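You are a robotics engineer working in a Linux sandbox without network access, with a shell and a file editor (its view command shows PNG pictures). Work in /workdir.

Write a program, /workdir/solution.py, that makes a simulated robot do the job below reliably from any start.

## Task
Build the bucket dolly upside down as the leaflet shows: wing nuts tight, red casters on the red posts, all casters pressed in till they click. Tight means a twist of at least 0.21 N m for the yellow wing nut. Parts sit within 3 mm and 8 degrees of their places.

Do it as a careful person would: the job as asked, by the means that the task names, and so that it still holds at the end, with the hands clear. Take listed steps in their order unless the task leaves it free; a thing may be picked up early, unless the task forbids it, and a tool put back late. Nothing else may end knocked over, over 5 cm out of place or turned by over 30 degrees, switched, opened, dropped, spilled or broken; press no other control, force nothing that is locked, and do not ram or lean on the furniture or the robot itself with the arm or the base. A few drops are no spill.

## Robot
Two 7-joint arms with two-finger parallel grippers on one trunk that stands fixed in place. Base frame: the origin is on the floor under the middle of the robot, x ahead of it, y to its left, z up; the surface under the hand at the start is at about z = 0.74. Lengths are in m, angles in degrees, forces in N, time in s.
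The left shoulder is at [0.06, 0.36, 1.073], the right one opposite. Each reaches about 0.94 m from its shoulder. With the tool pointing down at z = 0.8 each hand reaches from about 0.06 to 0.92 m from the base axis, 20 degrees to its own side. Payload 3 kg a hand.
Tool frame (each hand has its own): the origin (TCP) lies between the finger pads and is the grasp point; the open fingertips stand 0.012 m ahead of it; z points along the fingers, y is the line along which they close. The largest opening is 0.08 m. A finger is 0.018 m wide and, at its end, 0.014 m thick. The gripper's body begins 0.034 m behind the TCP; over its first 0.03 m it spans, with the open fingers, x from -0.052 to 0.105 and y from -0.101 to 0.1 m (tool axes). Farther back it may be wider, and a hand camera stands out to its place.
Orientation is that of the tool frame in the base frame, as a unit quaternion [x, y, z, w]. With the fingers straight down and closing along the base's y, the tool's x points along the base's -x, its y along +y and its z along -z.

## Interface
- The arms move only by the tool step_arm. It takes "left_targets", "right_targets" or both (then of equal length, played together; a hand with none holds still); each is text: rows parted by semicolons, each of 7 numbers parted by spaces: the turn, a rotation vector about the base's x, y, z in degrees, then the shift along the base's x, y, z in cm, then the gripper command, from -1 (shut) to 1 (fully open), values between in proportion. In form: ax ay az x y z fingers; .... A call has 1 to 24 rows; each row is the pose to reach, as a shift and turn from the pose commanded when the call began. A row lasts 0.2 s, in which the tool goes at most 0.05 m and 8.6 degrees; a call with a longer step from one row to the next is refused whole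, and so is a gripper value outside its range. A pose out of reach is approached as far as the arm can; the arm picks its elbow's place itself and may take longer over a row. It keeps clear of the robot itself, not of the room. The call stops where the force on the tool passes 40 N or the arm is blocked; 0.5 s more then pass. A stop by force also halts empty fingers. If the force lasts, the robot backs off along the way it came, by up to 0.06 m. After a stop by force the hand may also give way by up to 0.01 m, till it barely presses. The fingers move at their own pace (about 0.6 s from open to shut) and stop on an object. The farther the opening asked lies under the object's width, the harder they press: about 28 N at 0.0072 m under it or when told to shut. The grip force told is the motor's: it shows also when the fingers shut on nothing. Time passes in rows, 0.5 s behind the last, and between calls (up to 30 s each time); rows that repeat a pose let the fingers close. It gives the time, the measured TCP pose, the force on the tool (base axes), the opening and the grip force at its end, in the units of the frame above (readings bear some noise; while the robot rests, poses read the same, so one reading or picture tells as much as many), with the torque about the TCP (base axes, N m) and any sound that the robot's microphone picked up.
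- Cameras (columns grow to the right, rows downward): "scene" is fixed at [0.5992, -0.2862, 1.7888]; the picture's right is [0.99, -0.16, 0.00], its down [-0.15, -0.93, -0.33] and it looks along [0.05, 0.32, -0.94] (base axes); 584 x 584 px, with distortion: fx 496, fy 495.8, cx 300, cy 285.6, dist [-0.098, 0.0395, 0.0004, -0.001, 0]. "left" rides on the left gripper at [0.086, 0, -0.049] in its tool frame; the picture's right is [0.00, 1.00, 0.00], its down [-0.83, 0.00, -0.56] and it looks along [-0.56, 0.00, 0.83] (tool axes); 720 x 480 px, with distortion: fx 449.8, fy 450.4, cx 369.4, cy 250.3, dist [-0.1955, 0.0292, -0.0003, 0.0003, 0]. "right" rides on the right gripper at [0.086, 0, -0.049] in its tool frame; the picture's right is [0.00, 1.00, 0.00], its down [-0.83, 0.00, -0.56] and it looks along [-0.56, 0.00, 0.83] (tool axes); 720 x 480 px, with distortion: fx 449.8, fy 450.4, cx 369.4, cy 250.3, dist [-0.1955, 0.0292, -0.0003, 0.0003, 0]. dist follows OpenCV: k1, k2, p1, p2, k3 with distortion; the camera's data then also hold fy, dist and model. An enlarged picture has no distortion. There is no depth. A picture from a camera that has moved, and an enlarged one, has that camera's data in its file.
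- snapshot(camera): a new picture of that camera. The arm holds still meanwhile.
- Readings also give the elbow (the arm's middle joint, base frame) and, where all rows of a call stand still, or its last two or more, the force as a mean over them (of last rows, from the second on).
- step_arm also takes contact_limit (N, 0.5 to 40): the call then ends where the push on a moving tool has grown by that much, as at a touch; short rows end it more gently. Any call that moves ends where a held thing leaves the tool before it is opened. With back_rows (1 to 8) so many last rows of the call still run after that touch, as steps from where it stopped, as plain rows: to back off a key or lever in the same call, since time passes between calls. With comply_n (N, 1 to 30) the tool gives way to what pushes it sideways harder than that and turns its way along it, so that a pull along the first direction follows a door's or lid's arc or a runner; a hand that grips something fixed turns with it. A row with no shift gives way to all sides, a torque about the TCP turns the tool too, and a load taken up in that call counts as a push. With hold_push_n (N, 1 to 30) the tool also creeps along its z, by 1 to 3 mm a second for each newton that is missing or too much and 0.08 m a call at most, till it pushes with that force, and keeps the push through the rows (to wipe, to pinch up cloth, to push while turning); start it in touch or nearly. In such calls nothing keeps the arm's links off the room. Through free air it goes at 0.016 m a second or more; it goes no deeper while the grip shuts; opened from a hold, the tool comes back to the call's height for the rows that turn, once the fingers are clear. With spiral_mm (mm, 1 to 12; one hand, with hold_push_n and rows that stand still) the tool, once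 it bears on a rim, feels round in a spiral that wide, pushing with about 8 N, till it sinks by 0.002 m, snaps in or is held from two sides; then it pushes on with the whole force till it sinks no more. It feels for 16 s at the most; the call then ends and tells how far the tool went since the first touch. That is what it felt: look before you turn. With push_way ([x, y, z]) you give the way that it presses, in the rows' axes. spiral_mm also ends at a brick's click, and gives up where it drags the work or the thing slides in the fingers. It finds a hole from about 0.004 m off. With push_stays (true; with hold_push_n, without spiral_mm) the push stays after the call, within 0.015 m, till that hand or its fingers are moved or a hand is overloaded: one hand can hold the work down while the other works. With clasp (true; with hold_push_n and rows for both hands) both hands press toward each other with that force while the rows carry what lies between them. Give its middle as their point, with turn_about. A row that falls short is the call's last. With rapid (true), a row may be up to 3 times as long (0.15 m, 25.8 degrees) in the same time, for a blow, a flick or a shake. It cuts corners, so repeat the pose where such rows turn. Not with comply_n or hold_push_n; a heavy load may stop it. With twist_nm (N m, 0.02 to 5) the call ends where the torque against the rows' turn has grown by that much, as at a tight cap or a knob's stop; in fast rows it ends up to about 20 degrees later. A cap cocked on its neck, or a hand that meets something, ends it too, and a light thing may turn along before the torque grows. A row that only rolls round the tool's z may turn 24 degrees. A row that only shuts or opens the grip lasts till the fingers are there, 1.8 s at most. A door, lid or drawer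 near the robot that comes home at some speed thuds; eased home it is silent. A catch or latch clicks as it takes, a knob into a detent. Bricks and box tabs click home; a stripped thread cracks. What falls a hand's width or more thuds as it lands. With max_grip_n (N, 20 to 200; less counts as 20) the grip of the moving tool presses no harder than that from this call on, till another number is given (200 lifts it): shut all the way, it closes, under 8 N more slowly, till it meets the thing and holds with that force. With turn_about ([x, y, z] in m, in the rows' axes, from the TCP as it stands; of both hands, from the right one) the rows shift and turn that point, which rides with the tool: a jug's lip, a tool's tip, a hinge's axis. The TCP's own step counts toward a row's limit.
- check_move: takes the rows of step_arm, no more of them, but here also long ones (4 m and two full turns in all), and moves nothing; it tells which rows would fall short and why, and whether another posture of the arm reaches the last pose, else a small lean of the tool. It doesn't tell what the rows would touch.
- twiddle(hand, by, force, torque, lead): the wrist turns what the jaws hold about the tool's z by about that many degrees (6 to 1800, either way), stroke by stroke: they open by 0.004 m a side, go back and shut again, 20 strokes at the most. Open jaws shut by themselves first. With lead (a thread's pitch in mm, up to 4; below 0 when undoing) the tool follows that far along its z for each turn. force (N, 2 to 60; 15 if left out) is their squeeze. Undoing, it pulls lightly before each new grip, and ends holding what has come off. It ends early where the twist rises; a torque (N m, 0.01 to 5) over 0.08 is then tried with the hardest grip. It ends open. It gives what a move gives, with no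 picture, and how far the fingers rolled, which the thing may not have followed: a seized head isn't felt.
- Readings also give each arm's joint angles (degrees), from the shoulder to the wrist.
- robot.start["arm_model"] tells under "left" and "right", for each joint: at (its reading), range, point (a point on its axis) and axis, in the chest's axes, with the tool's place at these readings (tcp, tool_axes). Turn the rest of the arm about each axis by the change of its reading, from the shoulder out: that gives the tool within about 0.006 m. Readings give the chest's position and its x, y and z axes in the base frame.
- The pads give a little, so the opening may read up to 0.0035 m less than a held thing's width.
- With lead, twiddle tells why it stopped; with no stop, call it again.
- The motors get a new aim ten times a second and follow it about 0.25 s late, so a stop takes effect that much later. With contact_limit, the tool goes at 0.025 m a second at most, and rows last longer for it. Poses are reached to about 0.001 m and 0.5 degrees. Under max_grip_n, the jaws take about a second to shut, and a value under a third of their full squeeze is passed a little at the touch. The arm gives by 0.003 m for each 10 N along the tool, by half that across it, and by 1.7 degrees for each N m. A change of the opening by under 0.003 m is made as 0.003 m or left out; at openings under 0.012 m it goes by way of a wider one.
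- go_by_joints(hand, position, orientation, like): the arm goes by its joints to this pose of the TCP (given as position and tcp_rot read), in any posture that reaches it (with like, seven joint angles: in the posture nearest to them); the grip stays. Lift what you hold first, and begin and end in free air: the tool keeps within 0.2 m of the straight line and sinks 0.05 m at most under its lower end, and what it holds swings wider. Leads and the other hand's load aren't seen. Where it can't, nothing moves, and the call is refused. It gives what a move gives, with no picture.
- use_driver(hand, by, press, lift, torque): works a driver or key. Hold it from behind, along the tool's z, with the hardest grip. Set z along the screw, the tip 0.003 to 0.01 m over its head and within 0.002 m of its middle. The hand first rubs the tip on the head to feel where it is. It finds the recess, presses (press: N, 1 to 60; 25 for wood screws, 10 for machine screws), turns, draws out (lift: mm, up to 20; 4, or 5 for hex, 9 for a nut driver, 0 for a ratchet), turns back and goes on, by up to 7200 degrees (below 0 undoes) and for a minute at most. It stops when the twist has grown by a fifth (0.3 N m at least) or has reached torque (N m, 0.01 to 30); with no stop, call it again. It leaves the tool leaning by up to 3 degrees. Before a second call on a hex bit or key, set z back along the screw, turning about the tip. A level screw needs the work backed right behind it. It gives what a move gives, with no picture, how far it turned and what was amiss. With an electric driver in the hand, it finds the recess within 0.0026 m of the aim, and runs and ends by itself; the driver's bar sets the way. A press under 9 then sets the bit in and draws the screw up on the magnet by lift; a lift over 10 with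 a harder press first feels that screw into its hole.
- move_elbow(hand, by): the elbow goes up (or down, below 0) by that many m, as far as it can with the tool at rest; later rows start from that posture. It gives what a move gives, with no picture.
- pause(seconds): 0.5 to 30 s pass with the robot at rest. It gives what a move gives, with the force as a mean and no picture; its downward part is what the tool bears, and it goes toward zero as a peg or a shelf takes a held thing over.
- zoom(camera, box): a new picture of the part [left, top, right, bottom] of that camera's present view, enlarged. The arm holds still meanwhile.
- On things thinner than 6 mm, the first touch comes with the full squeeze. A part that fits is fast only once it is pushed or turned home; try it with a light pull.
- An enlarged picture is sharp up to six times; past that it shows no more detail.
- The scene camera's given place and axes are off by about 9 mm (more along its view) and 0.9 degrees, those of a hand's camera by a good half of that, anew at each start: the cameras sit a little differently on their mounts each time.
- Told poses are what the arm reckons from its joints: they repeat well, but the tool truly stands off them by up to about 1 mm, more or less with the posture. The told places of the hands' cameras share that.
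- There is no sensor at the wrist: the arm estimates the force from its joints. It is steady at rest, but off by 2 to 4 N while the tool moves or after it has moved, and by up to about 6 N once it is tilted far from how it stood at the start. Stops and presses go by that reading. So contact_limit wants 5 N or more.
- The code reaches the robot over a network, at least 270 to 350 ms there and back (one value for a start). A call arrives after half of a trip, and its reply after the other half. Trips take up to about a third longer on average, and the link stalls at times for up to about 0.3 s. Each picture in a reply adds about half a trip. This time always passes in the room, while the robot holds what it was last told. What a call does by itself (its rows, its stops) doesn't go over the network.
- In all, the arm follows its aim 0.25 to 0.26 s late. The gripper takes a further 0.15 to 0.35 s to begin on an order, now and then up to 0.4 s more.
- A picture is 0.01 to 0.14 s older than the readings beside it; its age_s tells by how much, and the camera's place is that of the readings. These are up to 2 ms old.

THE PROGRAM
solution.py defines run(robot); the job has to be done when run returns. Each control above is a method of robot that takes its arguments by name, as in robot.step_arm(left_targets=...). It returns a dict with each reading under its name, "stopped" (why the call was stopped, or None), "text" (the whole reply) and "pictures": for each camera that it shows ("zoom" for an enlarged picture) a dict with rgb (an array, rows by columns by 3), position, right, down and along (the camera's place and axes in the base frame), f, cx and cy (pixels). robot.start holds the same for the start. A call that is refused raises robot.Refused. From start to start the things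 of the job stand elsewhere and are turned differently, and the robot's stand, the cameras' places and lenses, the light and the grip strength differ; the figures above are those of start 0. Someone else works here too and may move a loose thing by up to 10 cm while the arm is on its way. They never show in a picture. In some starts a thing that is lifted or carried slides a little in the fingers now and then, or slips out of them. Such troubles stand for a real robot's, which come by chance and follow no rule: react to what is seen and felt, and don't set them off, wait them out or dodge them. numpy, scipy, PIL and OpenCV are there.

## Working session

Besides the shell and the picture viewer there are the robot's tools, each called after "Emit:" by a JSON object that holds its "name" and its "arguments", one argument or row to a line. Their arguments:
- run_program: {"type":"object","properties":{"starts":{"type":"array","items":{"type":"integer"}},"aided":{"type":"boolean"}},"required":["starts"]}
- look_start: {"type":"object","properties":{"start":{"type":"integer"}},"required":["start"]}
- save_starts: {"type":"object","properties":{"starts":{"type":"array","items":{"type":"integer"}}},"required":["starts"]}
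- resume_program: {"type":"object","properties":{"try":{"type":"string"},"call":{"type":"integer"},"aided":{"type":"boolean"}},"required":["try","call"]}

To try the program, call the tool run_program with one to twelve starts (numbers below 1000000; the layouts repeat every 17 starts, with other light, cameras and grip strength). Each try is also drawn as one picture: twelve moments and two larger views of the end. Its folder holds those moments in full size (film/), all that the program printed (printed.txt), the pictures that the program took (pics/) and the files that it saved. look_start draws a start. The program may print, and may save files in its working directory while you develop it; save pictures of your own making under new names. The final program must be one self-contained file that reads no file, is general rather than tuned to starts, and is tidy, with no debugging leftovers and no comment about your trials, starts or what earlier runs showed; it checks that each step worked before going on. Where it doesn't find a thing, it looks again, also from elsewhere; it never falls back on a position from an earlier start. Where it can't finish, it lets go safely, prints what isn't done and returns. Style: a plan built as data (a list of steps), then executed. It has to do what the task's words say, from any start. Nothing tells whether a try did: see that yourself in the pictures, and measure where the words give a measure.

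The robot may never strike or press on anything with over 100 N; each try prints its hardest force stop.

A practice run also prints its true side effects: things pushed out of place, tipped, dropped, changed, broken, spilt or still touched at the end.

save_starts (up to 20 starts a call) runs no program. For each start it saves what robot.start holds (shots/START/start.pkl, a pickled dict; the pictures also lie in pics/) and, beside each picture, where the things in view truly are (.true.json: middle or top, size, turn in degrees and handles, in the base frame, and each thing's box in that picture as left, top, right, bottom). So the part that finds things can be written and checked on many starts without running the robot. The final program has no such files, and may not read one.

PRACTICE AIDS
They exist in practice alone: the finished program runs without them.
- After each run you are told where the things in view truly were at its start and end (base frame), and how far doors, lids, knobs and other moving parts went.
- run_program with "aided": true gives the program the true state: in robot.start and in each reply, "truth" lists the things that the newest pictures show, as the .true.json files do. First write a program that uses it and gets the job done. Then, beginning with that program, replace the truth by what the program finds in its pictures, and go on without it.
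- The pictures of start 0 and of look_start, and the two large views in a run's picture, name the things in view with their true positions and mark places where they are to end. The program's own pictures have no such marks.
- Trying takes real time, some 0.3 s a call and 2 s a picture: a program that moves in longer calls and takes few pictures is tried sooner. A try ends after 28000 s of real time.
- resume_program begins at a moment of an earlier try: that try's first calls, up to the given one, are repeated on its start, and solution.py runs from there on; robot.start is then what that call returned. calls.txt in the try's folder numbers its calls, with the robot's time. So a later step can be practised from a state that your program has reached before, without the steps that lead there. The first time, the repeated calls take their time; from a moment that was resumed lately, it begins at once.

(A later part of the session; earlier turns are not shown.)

```bash
cd /workdir; ls; wc -l src/*.py dev/wrap.py; cat dev/build.sh; cat dev/wrap.py
```

```text
dev
log.txt
pics
runs
shots
solution.py
src
start0
    99 src/a_geom.py
   135 src/b_shape.py
   202 src/c_parts.py
    94 src/d_view.py
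   108 src/e_fit.py
   127 src/f_search.py
   194 src/g_arm.py
   296 src/h_world.py
   371 src/i_plan.py
   516 src/j_job.py
   109 dev/wrap.py
  2251 total
#!/bin/bash
# usage: build.sh [RESUME state] [STOP step prefix] [max troubles] [verbose]
cd /workdir; (cat src/[a-j]_*.py; echo; echo "RESUME, STOP, MAX_TROUBLES, VERBOSE = '$1', '$2', ${3:-4}, ${4:-0}"; cat dev/wrap.py) > solution.py; OMP_NUM_THREADS=1 python -c "import solution" && echo built


# ======== dev wrapper
import pickle, time, os, sys, traceback
_T0 = time.time(); _LOG = open("log.txt", "a")
def log(*a):
    _LOG.write(" ".join(str(x) for x in a) + "\n"); _LOG.flush()
def _d(T): return f"{(T[:3,3]*1000).round(1).tolist()} yaw {heading(T[:3,0]):.1f} tilt {tilt(T):.1f}"
def _td(a, T):
    y, l = yaw_and_lean(T); p = a.posture(T)
    return f"{a.name[0]} ({T[0,3]:.3f},{T[1,3]:.3f},{T[2,3]:.3f}) lean {length(l):.0f}@{heading(l):.0f} tw {p.twist:.0f} bend {p.bend:.0f} sl {p.slack*1e3:.0f}"
class _Robot:
    def __init__(s, r, n): s.r, s.n, s.Refused, s.start, s.t, s.truth, s.pic = r, n, r.Refused, dict(r.start), 0, None, 0
    def __getattr__(s, name):
        def call(**k):
            s.n += 1
            try: out = getattr(s.r, name)(**k)
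            except s.r.Refused as e: log(f"    #{s.n} {name} REFUSED {e}"); raise
            s.t = out.get("time_s", s.t); s.truth = out.get("truth") or s.truth
            h = next((h for h in ("left", "right") if h + "_targets" in k), k.get("hand"))
            if h:
                o = {a: b for a, b in k.items() if "targets" not in a and a not in("position", "orientation")}
                if o or out.get("stopped") or out.get("heard") or VERBOSE:
                    log(f"    #{s.n} {name[:4]} {h[0]} {k.get(h+'_targets','').count(';')+1} {o} {(out.get('stopped') or '')[:110]} {out.get('heard') or ''} z {out[h+'_position'][2]} F {out[h+'_ft_force']} Tz {out[h+'_ft_torque'][2]} w {out[h+'_width']}")
                if "out of reach" in out["text"] or "spiral_mm" in k: log("      TEXT", out["text"][:500].replace("\n", " | "))
            if out.get("pictures"): log(f"    #{s.n} {name} {k}")
            return out
        return call
def _err(job, kind, at):
    T = job.robot.truth
    if not T: return ""
    c = apply(at, SHAPES[kind].middle); T = [t for t in T if t["name"].endswith(kind)]
    if not T: return ""
    t = min(T, key=lambda t: length(t["centre"] - c)); return f"err {((c - t['centre'])*1e3).round(1).tolist()} t{t['tilt']}"
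def _hook(cls, name, after):
    f = getattr(cls, name)
    def g(self, *a, **k):
        t = time.process_time(); r = f(self, *a, **k); after(self, a, r, time.process_time() - t); return r
    setattr(cls, name, g)
_pick = lambda s, a, r, t: log(f"  pick {r.thing.kind} c{r.cost:.1f} w{(r.width or 0)*1e3:.0f}/{r.opening*1e3:.0f} {_td(r.arm, r.tool)} part {_d(r.thing.at)} [{t:.0f}s]")
for _n in ("choose_pick", "choose_handle", "choose_touch"): _hook(Planner, _n, _pick)
_hook(Planner, "choose_place", lambda s, a, r, t: log(f"  place {r.target.seat.name} c{r.cost:.1f} {_td(a[0].arm, r.tool)} t{tilt(r.target.at):.0f} [{t:.0f}s]"))
_hook(Planner, "base_shift", lambda s, a, r, t: log("  shift", r))
_hook(Planner, "turning_room", lambda s, a, r, t: log("  room", r[0].name, round(r[1]), round(r[2])))
_hook(Planner, "route", lambda s, a, r, t: r is None and log("  NO ROUTE", _td(a[0], a[0].pose), _td(a[0], a[1])))
_hook(World, "review", lambda s, a, r, t: log("  review", " ".join(f"{k.kind[:8]}:{q:.2f}" for k, q in r.items()), "| base", _d(s.base.at), f"[{t:.0f}s]"))
_hook(World, "seek", lambda s, a, r, t: a[2] and log("  seek", a[0], a[2], [(p.core * 1e3).round().tolist() + [round(tilt(p.at))] for p in r], f"[{t:.0f}s]"))
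_hook(World, "sits", lambda s, a, r, t: log("  sits", a[0].name, r, _d(inverse(s.base.at @ a[0].at) @ a[1])))
def _insp(s, a, r, t):
    v = a[0].last_view; s.world.block_view(v, r.core, r.shape.radius, s.hand(a[0]))
    log(f"  seen {r.kind} q {likeness(r.shape, r.at, v):.2f} {_d(r.at)} {_err(s, r.kind, r.at)} hand yaw {yaw_and_lean(a[0].pose)[0]:.1f}"); _snap(s, v, [(r.shape, r.at), (s.world.base.shape, s.world.base.at)])
_hook(Job, "inspect", _insp)
_hook(Arm, "look", lambda s, a, r, t: setattr(s, "last_view", r))
_hook(Job, "calibrate", lambda s, a, r, t: log("  mount", six_of(a[0][0].camera.mount).round(4), _d(s.world.base.at)))
_hook(Job, "grasp", lambda s, a, r, t: log(f"  grasped w {a[0].arm.width} f {a[0].arm.squeeze} joints {a[0].arm.joints.round().tolist()}"))
_sl = Job.settle_load
def _sl2(s, v):
    l = s.load; b = l.within; _sl(s, v); at = l.arm.pose @ l.within; d = six_of(l.within @ inverse(b)); v.blockers = l.arm.fingers()
    log(f"  held q {likeness(SHAPES[l.kind], at, v):.2f} turn {np.degrees(d[:3]).round(1).tolist()} shift {((l.within-b)[:3,3]*1e3).round(1).tolist()} {_err(s, l.kind, at)} joints {l.arm.joints.round().tolist()}"); _snap(s, v, [(SHAPES[l.kind], at)])
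Job.settle_load = _sl2
def _snap(job, v, items):
    im = v.rgb[:, :, ::-1].copy(); os.makedirs("ov", exist_ok=True)
    for sh, at in items:
        px = v.pixels(apply(at, sh.points[sh.seen_edges(apply(inverse(at), v.eye))[0]]))
        for p in px[v.inside(px)]: cv2.circle(im, (int(p[0] * 16), int(p[1] * 16)), 8, (0, 255, 0), -1, cv2.LINE_AA, 4)
    cv2.imwrite(f"ov/{job.robot.n:04}.jpg", im)
def _state(job):
    w, name = job.world, lambda x: x.name if isinstance(x, (Seat, Arm, Camera)) else x
    return dict(n=job.robot.n, done=[name(x) for x in job.done], mounts=[c.mount for c in (job.arms[0].camera, job.arms[1].camera, job.scene)],
                arms=[{k: v for k, v in vars(a).items() if k not in ("robot", "camera", "last_view", "parking")} for a in job.arms],
                base=w.base and w.base.at, trays=[(t.kind, t.at) for t in w.trays], loose=[(t.kind, t.at) for t in w.loose],
                built=[(s.name, t.on_base) for s, t in w.built.items()], maps=w.ground is not None and (np.packbits(w.table), np.packbits(w.bulky), np.float16(w.ground - TABLE)),
                load=job.load and (job.load.arm.name, job.load.kind, job.load.within, job.load.width))
def _restore(job, s):
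    w = job.world; names = {x.name: x for x in SEATS + job.arms + [job.scene]}
    job.done |= {names.get(x, x) for x in s["done"]}
    for c, m in zip((job.arms[0].camera, job.arms[1].camera, job.scene), s["mounts"]): c.mount = m
    for a, v in zip(job.arms, s["arms"]): vars(a).update(v)
    w.base = Thing("base", s["base"]); w.trays = [Thing(*t) for t in s["trays"]]; w.loose = [Thing(*t) for t in s["loose"]]
    for n, at in s["built"]: w.built[names[n]] = Seated(names[n].kind, w.base.at @ at, w.base)
    w.table, w.bulky = (np.unpackbits(m)[:np.prod(ROOM.size)].reshape(ROOM.size) for m in s["maps"][:2]); w.ground = np.float32(s["maps"][2]) + np.float32(TABLE)
    if s["load"]: job.load = Load(names[s["load"][0]], *s["load"][1:])
_plan, _attempt, _run, _JOB = make_plan, attempt, run, []
def make_plan(job):
    _JOB.append(job)
    if RESUME: _restore(job, RESUME)
    return _plan(job)
class _Stop(BaseException): pass
def attempt(robot, name, action, *a):
    import gzip
    job = _JOB[0]; os.makedirs("st", exist_ok=True); pickle.dump(_state(job), gzip.open(f"st/{robot.n}.gz", "wb", 1))
    if (STOP and name.startswith(STOP)) or len(_TROUBLES) > MAX_TROUBLES: raise _Stop
    log(f"== {name} [call {robot.n}, t {robot.t:.0f}, real {time.time()-_T0:.0f}, cpu {time.process_time():.0f}]")
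    def act(*a):
        try: action(*a)
        except (Trouble, robot.Refused) as e: log("  TROUBLE", e); _TROUBLES.append(e); raise
    return _attempt(robot, name, act, *a)
_TROUBLES = []
def run(robot):
    global RESUME
    import gzip
    if RESUME: RESUME = pickle.load(gzip.open("/workdir/runs/" + RESUME))
    r = _Robot(robot, RESUME["n"] if RESUME else 0)
    if RESUME:
        for h in ("left", "right"): r.start.update({f"{h}_{k}": v for k, v in dict(tcp_rot=[0,1,0,0], position=[.6,0,1], width=.08, gripper_force=0, ft_force=[0,0,0]).items()}, **{h + "_joint angles": [0]*7})
    try: _run(r)
    except _Stop: log("stopped")
    except Exception: log(traceback.format_exc()); raise
    log(f"end [call {r.n}, t {r.t:.0f}, real {time.time()-_T0:.0f}, cpu {time.process_time():.0f}]")
```

```bash
cd /workdir; cat src/j_job.py
```

```text
# ---------------------------------------------------------------- the steps of the job

CALIBRATION = (12, 12, 10, 8, 6, 5, 4, 4, 3, 3, 2, 2, 1.5, 1.5)
CALIBRATION_VIEWS = ((80, (0, 0)), (0, (0, -25)), (-60, (10, 10)), (-130, (0, 0)))
FAR = 0.835
PITCH, NUT_HOLD, NUT_OPENING, NUT_CLEAR = MM, 19.5 * MM, 38 * MM, 16 * MM
STILL = (np.zeros(3), np.zeros(3), 0.0)


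class Job:
    def __init__(self, robot):
        self.robot = robot
        self.arms = [Arm(robot, "left"), Arm(robot, "right")]
        self.scene = Camera("scene", spread(0.02, 0.1))
        self.world = World()
        self.planner = Planner(self.world, self.arms)
        self.load = None
        self.done = set()

    # ------------------------------------------------------------ getting about

    def travel(self, arm, goal, opening=None):
        """Takes one hand over everything to the goal, with the other arm out of the way."""
        for other in self.arms:
            if other is not arm and goal is not arm.parking:
                self.park(other)
        load = self.load if self.load and self.load.arm is arm else None
        if load is None:
            arm.opening = arm.opening if opening is None else min(opening, WIDEST)
        if self.world.ground is None:
            rows = next((way[1:] for way in arm.swings(arm.pose, goal)), None)
        else:
            rows = self.planner.route(arm, goal, load.width if load else max(arm.opening, arm.width), load)
        if rows is not None:
            arm.follow(rows)
        else:
            arm.go(arm.raised(arm.pose, TABLE + 0.26))
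            arm.go_by_joints(arm.raised(goal, TABLE + 0.26))
            arm.go(goal)

    def park(self, arm):
        if not near(arm.pose, arm.parking, 0.02, 10):
            self.travel(arm, arm.parking)
        if arm.parked_joints is None:
            arm.parked_joints = arm.joints
        elif np.abs(arm.joints - arm.parked_joints).max() > 35:
            arm.go_by_joints(arm.parking, arm.parked_joints)

    def hand(self, arm):
        """What the hand itself hides from its camera."""
        held = self.load and self.load.arm is arm
        return arm.fingers() + ([(SHAPES[self.load.kind], arm.pose @ self.load.within)] if held else [])

    def view_from_above(self, arm, point, distance, twist=0.0, lean=(0.0, 0.0)):
        """A hand's picture of the point, or of the nearest place to it that the arm allows."""
        relief = self.world.ground is not None and Relief(self.world.heights())
        for pull in np.arange(0, 0.35, 0.02):
            aim = point + pull * arm.inward(point)
            bearing = heading(aim - arm.shoulder)
            tool = arm.facing(aim, distance, bearing + twist, turn(Z, bearing)[:2, :2] @ lean)
            if arm.reaches(tool, 4) and tool[0, 3] < 0.8 and (not relief or relief.body_room(arm, tool[None])[0] > 0.04):
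                self.travel(arm, tool, WIDEST)
                return arm.look()
        raise Trouble("no place to look from")

    # ------------------------------------------------------------ finding things

    def overview(self, _):
        """Finds the base roughly, and from it the table, the trays and what else stands about."""
        for arm in self.arms:
            self.park(arm)
        view = self.scene.take(self.robot)
        at = find_base(view, WORK_MIDDLE, 0.5)
        if at is not None:
            level = shift(z=TABLE - at[2, 3])
            self.scene.mount, at = inverse(view.told) @ level @ view.place, level @ at
        for arm in self.arms:
            if at is None:
                at = find_base(self.view_from_above(arm, WORK_MIDDLE + 0.1 * arm.side * Y, 0.42, -45 * arm.side), WORK_MIDDLE, 0.35)
        if at is None:
            raise Trouble("the base isn't in sight")
        self.world.base = Thing("base", at)
        self.world.map_room(view)
        self.done.add("the table")

    def calibrate(self, arms):
        """Learns how a hand's camera truly sits from four views of the base."""
        arm, base = arms[0], self.world.base
        arm.camera.mount = np.eye(4)
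        views = [self.view_from_above(arm, base.core, 0.3, twist * arm.side, np.array(lean) * (1, arm.side))
                 for twist, lean in CALIBRATION_VIEWS]
        at = find_base(views[0], base.at[:3, 3], 0.06, base.at)
        if at is not None:
            for view in views:
                view.blockers = []
            at = fit(base.shape, at, views, CALIBRATION, UPRIGHT, calibrate=arm.camera)
        if at is None or min(match_quality(base.shape, at, [view]) for view in views) < 0.35:
            self.done.discard("the table")
            raise Trouble(f"the {arm.name} camera's views of the base don't agree")
        base.at = at
        self.done.add(arm)

    def scene_scan(self, whole, centre, radius=0.26):
        """An enlarged scene picture of a place on the table."""
        pixels = whole.pixels(centre + radius * np.array([toward(angle) for angle in ANY_TURN]))
        side = int(min(whole.size.min() - 4, np.ptp(pixels, axis=0).max()))
        low = np.clip((pixels.min(axis=0) + pixels.max(axis=0) - side) / 2, 0, whole.size - 1 - side).astype(int)
        return Scan(self.scene.take(self.robot, [*low, *(low + side)]), centre, radius + 0.01, ())

    def calibrate_scene(self, whole, close):
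        """Learns how the scene camera truly sits from the base's pose as a hand saw it."""
        base = self.world.base
        seen = find_base(whole, base.at[:3, 3], 0.05, base.at)
        if seen is None or not near(seen, base.at, 0.045, 4):
            self.done -= {"the table", self.arms[-1]}
            raise Trouble("the base isn't where the hand saw it")
        self.scene.mount = inverse(whole.told) @ base.at @ inverse(seen) @ whole.place
        fit(base.shape, base.at, [close], CALIBRATION[3:], FIXED, calibrate=self.scene)
        self.done.add(self.scene)

    def survey(self, _=None):
        """With the hands out of the way, checks all that is known and looks for the parts that aren't."""
        world, base = self.world, self.world.base
        if self.load:
            self.put(finish=False)
        for arm in self.arms:
            self.park(arm)
        whole = self.scene.take(self.robot)
        if self.scene in self.done and world.refit(base, whole) < SEEN:
            self.move_base(find_base(whole, base.at[:3, 3], 0.3, base.at))
        middle = np.array([WORK_MIDDLE[0], base.core[1], TABLE + 2 * MM])
        scans = [self.scene_scan(whole, middle + y * Y) for y in (0, 0.27, -0.27)]
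        if self.scene not in self.done:
            self.calibrate_scene(whole, scans[0].view)
        covered = world.map_room(whole)
        for thing in world.things():
            share, view = max(((world.in_sight(thing, scan.view), scan.view) for scan in scans), key=lambda pair: pair[0])
            if share > 0.5 and world.refit(thing, view) < (SEEN if thing in world.loose else 0.25):
                world.forget(thing)
        for kind in KINDS:
            tray = next((tray for tray in world.trays if (tray.kind == "caster tray") == kind.endswith("caster")), base)
            world.seek(kind, sorted(scans, key=lambda scan: length(scan.centre - tray.core)), world.missing(kind))
        world.map_ground(whole, covered)
        self.done.add("the parts")
        return whole

    def move_base(self, at):
        if at is None:
            raise Trouble("the base isn't where it was")
        if not near(at, self.world.base.at, 0.02, 10):
            self.done -= {"the base's place"}
        self.world.base.at = at

    def hunt(self, kinds):
        """Looks for a missing part all over the table: from afar, then with the hands."""
        world = self.world
        whole = self.survey()
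        spots = [np.array([x, world.base.core[1] + y, TABLE + 2 * MM])
                 for y in (0, 0.25, -0.25, 0.5, -0.5) for x in (0.64, 0.86)]
        spots = [spot for spot in spots if world.table[ROOM.cells(spot)]]

        def scans():
            yield [self.scene_scan(whole, spot, 0.17) for spot in spots]
            for spot in spots:
                arm = min(self.arms, key=lambda arm: length(spot - arm.shoulder))
                yield [Scan(self.view_from_above(arm, spot, 0.3), spot, 0.2, self.hand(arm))]

        sources = scans()
        while not any(part.kind in kinds for part in world.loose):
            batch = next(sources, None)
            if batch is None:
                raise Trouble(f"no {' or '.join(sorted(kinds))} is in sight")
            for kind in kinds:
                world.seek(kind, batch, world.missing(kind))
        self.planner.outlooks.clear()

    def inspect(self, arm, thing):
        """Looks at a thing from close by; gives it as it is, or the part of its kind that is found beside its place."""
        world, view, hand = self.world, arm.look(), self.hand(arm)
        qualities = world.review(view, hand)
        quality = qualities[thing] if thing in qualities else world.refit(thing, view, hand)
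        if thing in world.loose and quality < 0.7:
            world.forget(thing)
            found = world.seek(thing.kind, [Scan(view, np.r_[thing.core[:2], world.floor_at(thing.core)], 0.11, hand)], 1,
                               [(quality + 0.03, thing)], 0.7)
            if not found:
                world.phantoms.append(thing)
            elif found[0] is not thing:
                self.planner.outlooks.clear()
                found[0].misses, thing, quality = thing.misses, found[0], 1.0
        if quality < (SEEN if thing in world.loose else 0.33) or thing not in world.things():
            raise Trouble(f"the {thing.kind} isn't where it was")
        return thing

    def close_in(self, choose):
        """Goes to where a pick begins, looks, and chooses anew till the choice holds; then goes in."""
        seen = None
        for _ in range(6):
            pick = choose()
            arm, stand_off = pick.arm, pick.tool @ shift(z=-STAND_OFF)
            self.planner.latest = arm, pick.tool
            if seen == (arm, pick.thing) and near(arm.pose, stand_off, 0.045, 35):
                arm.opening = min(pick.opening, WIDEST)
                arm.follow(straight(arm.pose, stand_off) + [stand_off] + straight(stand_off, pick.tool @ shift(z=-0.032), 0.02))
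                return pick
            self.travel(arm, stand_off, pick.opening)
            seen = arm, self.inspect(arm, pick.thing)
        raise Trouble("the looks don't settle on a grasp")

    def grasp(self, pick):
        arm = pick.arm
        if arm.feel(pick.tool) > 3 * MM:
            pick.thing.misses += 0.3
            raise Trouble(f"the fingers met something on their way to the {pick.thing.kind}")
        arm.grip(0)
        if not max(pick.width - 5.5 * MM, 1.5 * MM) < arm.width < pick.width + 3.5 * MM:
            pick.thing.misses += 0.3
            raise Trouble(f"the {pick.thing.kind} isn't in the fingers as meant")

    @staticmethod
    def let_go(arm, width):
        arm.grip(max(width + 2 * FINGER_SLACK, 13 * MM))
        back = arm.pose @ shift(z=-STAND_OFF)
        arm.follow(straight(arm.pose, arm.pose @ shift(z=-0.024), 0.012) + straight(arm.pose @ shift(z=-0.024), back, 0.025))

    # ------------------------------------------------------------ moving things

    def draw_near(self, _):
        """Draws the base toward the robot by a post, so that the hands reach all its seats."""
        world, move = self.world, self.planner.base_shift()
        if move is not None:
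            pick = self.close_in(lambda: self.planner.choose_handle(move))
            arm, move = pick.arm, self.planner.base_shift()
            if move is not None:
                self.grasp(pick)
                start = arm.pose
                arm.feel(shift(*move) @ arm.pose, 16)
                world.base.at = arm.pose @ inverse(start) @ world.base.at
                self.let_go(arm, pick.opening - 2 * FINGER_SLACK)
            self.move_base(find_base(self.view_from_above(arm, world.base.core, 0.27, -45 * arm.side), world.base.at[:3, 3], 0.06,
                                     world.base.at))
        self.done.add("the base's place")

    def fetch(self, wanted):
        def choose():
            parts = [part for part in self.world.loose if wanted(part)]
            if not parts:
                raise Trouble("the part is no longer there")
            return self.planner.choose_pick(parts)

        pick = self.close_in(choose)
        self.grasp(pick)
        self.world.forget(pick.thing)
        self.load = Load(pick.arm, pick.thing.kind, pick.within, pick.arm.width + MM)
        pick.arm.go(shift(z=0.036) @ pick.arm.pose, 0.009)

    def settle_load(self, view):
        """Finds how the part truly lies in the fingers; it may have slid or turned."""
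        load, arm = self.load, self.load.arm
        if arm.width < 1.5 * MM:
            raise Trouble(f"the {load.kind} slipped out")
        shape, axes, view.blockers = SHAPES[load.kind], arm.pose[:3, :3], arm.fingers()
        at = fit(shape, arm.pose @ load.within, [view], COARSE[3:], spread((2, 4, 2), (1.2, 0.5, 1.2)), axes)
        best = likeness(shape, at, view), at
        for angle, drop in itertools.product((0, -15, 15, -35, 35, -60, 60), (0, 6 * MM)):
            if best[0] < 0.7:
                start = shift(z=-drop) @ arm.pose @ spin(Y, angle) @ load.within
                at = fit(shape, start, [view], COARSE, spread((6, 15, 6), (6, 1, 6)), axes)
                best = max(best, (likeness(shape, at, view) - 0.08, at), key=lambda pair: pair[0])
        if best[0] > SEEN:
            load.within = inverse(arm.pose) @ best[1]
        load.width = arm.width + MM

    def hover_over_place(self, finish):
        """Carries the part over its place, and looks at both till they agree with the plan."""
        world, load, arm, seen = self.world, self.load, self.load.arm, False
        for _ in range(5):
            place = self.planner.choose_place(load, finish)
            hover = shift(z=place.target.seat.mouth + HOVER) @ place.tool
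            self.planner.latest = arm, place.tool
            if seen and near(arm.pose, hover, 0.015, 12):
                return place, hover
            self.travel(arm, hover)
            view = arm.look()
            self.settle_load(view)
            seen = world.review(view, self.hand(arm)).get(world.base, 0) > 0.33 or place.target.anchor is not world.base
            if not seen:
                arm.go(arm.raised(arm.pose, arm.pose[2, 3] + 0.12))
                self.move_base(find_base(arm.look(), world.base.at[:3, 3], 0.15, world.base.at))
        raise Trouble(f"the looks don't settle on a place for the {load.kind}")

    def put(self, finish):
        """Sets the held part into a seat or down on a free spot, lets go, and looks where it is."""
        world, load, arm = self.world, self.load, self.load.arm
        place, hover = self.hover_over_place(finish)
        seat, height = place.target.seat, self.planner.lowest(load, place)
        above, low = shift(z=seat.mouth + 4 * MM) @ place.tool, shift(z=height) @ place.tool
        arm.follow(straight(arm.pose, hover) + straight(hover, above, 0.008) + [above])
        if place.target.anchor is None:
            arm.feel(low, 6)
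        elif height + arm.feel(low) > seat.mouth - 3 * MM:
            arm.play([STILL] * 3, hold_push_n=8, spiral_mm=4, push_way=[0, 0, -1])
            if arm.pose[2, 3] - place.tool[2, 3] > seat.mouth - 3 * MM:
                raise Trouble(f"{seat.name} doesn't go in")
        held = arm.pose @ load.within
        part = Thing(load.kind, shift(z=place.target.at[2, 3] + seat.rests_at - held[2, 3]) @ held)
        world.loose.append(part)
        self.load = None
        self.let_go(arm, load.width)
        part = self.inspect(arm, part)
        if seat.kind == part.kind and world.sits(seat, part.at):
            world.forget(part)
            world.built[seat] = Seated(part.kind, part.at, world.base)
            self.done.discard(seat)

    def gather(self, _):
        """Brings the farthest parts nearer while nothing on the base is in the arm's way."""
        def far(part):
            return self.planner.remoteness(part.core) > FAR

        self.planner.outlooks.clear()
        if not self.load and not self.planner.can_pick([part for part in self.world.loose if far(part)]):
            self.done.add("the far parts")
            return
        if not self.load:
            self.fetch(far)
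        self.put(finish=False)

    def fill(self, seats):
        """Moves one part a stage on toward one of the seats."""
        kinds = {seat.kind for seat in seats if seat in self.world.open_seats(seat.kind)}
        if not kinds:
            raise Trouble("the part beneath isn't in place")
        self.planner.outlooks.clear()
        if not self.load:
            if not any(part.kind in kinds for part in self.world.loose):
                self.hunt(kinds)
            self.fetch(lambda part: part.kind in kinds)
        self.put(finish=True)

    # ------------------------------------------------------------ making things fast

    def seated(self, seat):
        if seat not in self.world.built:
            raise Trouble(f"{seat.name} isn't in place")
        return self.world.built[seat]

    def over_nut(self, arm, nut, yaw, end_yaw):
        """Turns the open hand, clear above the nut, to a new yaw, and lowers it round the nut."""
        clear = pose(pointing(yaw), nut.at[:3, 3] + (NUT_HOLD + NUT_CLEAR) * Z)
        arm.opening = NUT_OPENING
        if abs(end_yaw - yaw) > 1:
            arm.play(arm.roll_steps(0, end_yaw - yaw, NUT_OPENING))
        clear = pose(pointing(end_yaw), clear[:3, 3])
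        arm.follow(straight(arm.pose, clear) + [clear])
        if arm.feel(shift(z=-NUT_CLEAR) @ clear) > 3 * MM:
            raise Trouble("the fingers met the nut's wings")
        arm.grip(0)
        if not 0.011 < arm.width < 0.019:
            raise Trouble("the nut isn't in the fingers as meant")

    @staticmethod
    def spin_nut(arm, degrees, strokes):
        """Runs the held nut down its thread, stroke by stroke."""
        sink = PITCH * degrees / 360
        for left in range(strokes - 1, -1, -1):
            rows = arm.roll_steps(0, -degrees, 0, (-MM, -MM - sink)) + [(-degrees * Z, -sink * Z, NUT_OPENING)]
            if left:
                rows += arm.roll_steps(-degrees, 0, NUT_OPENING, (-sink, -sink)) + [(np.zeros(3), -sink * Z, 0.0)]
            arm.play(rows)

    @staticmethod
    def wrench_nut(arm, degrees):
        """Turns the held nut while pressing the base to the table; tells whether its twist rose."""
        push = dict(hold_push_n=float(np.clip(0.62 * arm.squeeze, 17, 24)))
        arm.play([STILL] * 4, **push)
        stiff = arm.play(arm.roll_steps(0, -degrees, 0, rate=14), twist_nm=0.3, **push)
        if stiff:
            arm.play(arm.roll_steps(0, -14, 0, rate=3), twist_nm=0.5, **push)
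        arm.grip(NUT_OPENING)
        return stiff

    def tighten(self, seats):
        """Screws a wing nut down till it stops the wrist and its wings have been dragged against the fingers."""
        world, seat = self.world, seats[0]
        nut = self.seated(seat)
        arm, low, high = self.planner.turning_room(nut, nut.at[:3, 3] + NUT_HOLD * Z, NUT_OPENING)
        middle, stiff = (low + high) / 2, False
        start = high - (high - heading(nut.at[:3, 0])) % 180
        self.travel(arm, pose(pointing(start), nut.at[:3, 3] + (NUT_HOLD + 0.04) * Z), NUT_OPENING)
        for _ in range(14):
            before = world.base.at
            self.inspect(arm, nut)
            if not world.sits(seat, nut.at):
                world.forget(nut)
                world.loose.append(Thing("nut", nut.at))
                raise Trouble(f"{seat.name} isn't on its stud")
            yaw, gap = middle + wrapped(yaw_and_lean(arm.pose)[0] - middle), nut.on_base[2, 3] - seat.at[2, 3]
            lag = wrapped(heading(nut.at[:3, 0]) - yaw, 180)
            if gap < 1.2 * MM and (stiff and 18 < lag < 55 or turn_between(before, world.base.at) > 12):
                self.done.add(seat)
                return
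            start = high - (high - heading(nut.at[:3, 0])) % 180
            self.over_nut(arm, nut, yaw, start)
            if gap < 1.7 * MM:
                stiff = self.wrench_nut(arm, min(start - low - 10, 280))
            elif start - 180 < low:
                self.spin_nut(arm, start - low - 10, 1)
            else:
                self.spin_nut(arm, 180, int(np.clip((gap - 1.1 * MM) / (PITCH / 2), 1, 6)))
            nut.at = pose(turn(Z, yaw_and_lean(arm.pose)[0] + 30 * stiff), arm.pose[:3, 3] - NUT_HOLD * Z)
            arm.go(shift(z=0.03) @ arm.pose, 0.015)
        raise Trouble(f"{seat.name} doesn't get tight")

    def press(self, seats):
        """Presses a caster into its socket with the shut fingertips till it clicks."""
        seat = seats[0]
        pick = self.close_in(lambda: self.planner.choose_touch(self.seated(seat)))
        arm, heard = pick.arm, pick.arm.snaps
        arm.go(shift(z=6 * MM) @ pick.tool, 0.01)
        touch, idle, depth = pick.tool[2, 3], arm.force[2], -6 * MM
        for step in [10 * MM] + [1.5 * MM] * 8:
            depth += step
            arm.play([(np.zeros(3), -step * share * Z, 0.0) for share in np.linspace(0, 1, int(step / (2.5 * MM)) + 2)[1:]])
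            if arm.snaps > heard:
                self.done.add(seat)
            if seat in self.done or arm.force[2] - idle > 33 or arm.pose[2, 3] < touch - 6 * MM:
                break
        arm.play([(np.zeros(3), (depth + 8 * MM) * share * Z, 0.0) for share in (0.5, 1)])
        arm.go(arm.pose @ shift(z=-0.04))
        if seat not in self.done:
            raise Trouble(f"{seat.name} doesn't click")

    def final_check(self, _):
        self.survey()
        self.done.add("the whole")

    # ------------------------------------------------------------ after trouble

    def recover(self):
        """Gets the hands clear. A held part stays held for another attempt; else everything is looked at anew."""
        self.planner.failures += [self.planner.latest] * (self.planner.latest is not None)
        self.planner.latest = None
        for arm in self.arms:
            if self.load and self.load.arm is arm:
                arm.grip(0)
                if arm.width > 1.5 * MM:
                    self.load.fumbles += 1
                    arm.go(arm.raised(arm.pose, arm.pose[2, 3] + 0.03), 0.01)
                    continue
                self.load = None
            if arm.pose[2, 3] < TABLE + 0.2:
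                arm.grip(arm.width + 2 * FINGER_SLACK if arm.opening == 0 and arm.width > 1.5 * MM else arm.opening)
                arm.go(arm.pose @ shift(z=-0.05), 0.015)
        if not self.load or self.load.fumbles > 2:
            self.done.discard("the parts")

    def leave(self):
        """Lets go of what is held and takes the hands away."""
        if self.load:
            self.put(finish=False)
        for arm in self.arms:
            self.park(arm)


# ---------------------------------------------------------------- the plan

Step = namedtuple("Step", "name action items record attempts")


def make_plan(job):
    """Each step acts on those of its items that aren't yet in its record."""
    done, built = job.done, job.world.built
    return [Step("find the base and the table", job.overview, ["the table"], done, 5),
            Step("calibrate the hands' cameras", job.calibrate, job.arms, done, 6),
            Step("find the parts", job.survey, ["the parts"], done, 40),
            Step("draw the base within reach", job.draw_near, ["the base's place"], done, 6),
            Step("bring far parts nearer", job.gather, ["the far parts"], done, 6),
            Step("lay the brace over the studs", job.fill, BRACE_SEATS, built, 10),
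            Step("set the wing nuts on the studs", job.fill, NUT_SEATS, built, 18),
            Step("tighten the wing nuts", job.tighten, NUT_SEATS, done, 10),
            Step("drop the sockets into the posts", job.fill, SOCKET_SEATS, built, 24),
            Step("stand the casters in the sockets, red on red", job.fill, CASTER_SEATS, built, 32),
            Step("press the casters in till they click", job.press, CASTER_SEATS, done, 13),
            Step("look the dolly over", job.final_check, ["the whole"], done, 2)]


def items_left(step):
    return [item for item in step.items if item not in step.record]


def attempt(robot, name, action, *arguments):
    try:
        action(*arguments)
        return True
    except (Trouble, robot.Refused) as trouble:
        print(f"{name}: {trouble}")
        return False


def run(robot):
    job = Job(robot)
    plan, used = make_plan(job), Counter()
    while True:
        step = next((step for step in plan if items_left(step) and used[step.name] < step.attempts), None)
        if step is None or any(items_left(first) for first in plan[:min(plan.index(step), 2)]):
            break
        used[step.name] += 1
        if not attempt(robot, step.name, step.action, items_left(step)):
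            attempt(robot, "get clear", job.recover)
    if not attempt(robot, "take the hands away", job.leave):
        attempt(robot, "get clear", job.recover)
        attempt(robot, "take the hands away", job.leave)
    undone = [step.name for step in plan if items_left(step) and step.items[0] in SEATS]
    print("Not done: " + "; ".join(undone) if undone else "The dolly is built.")
```

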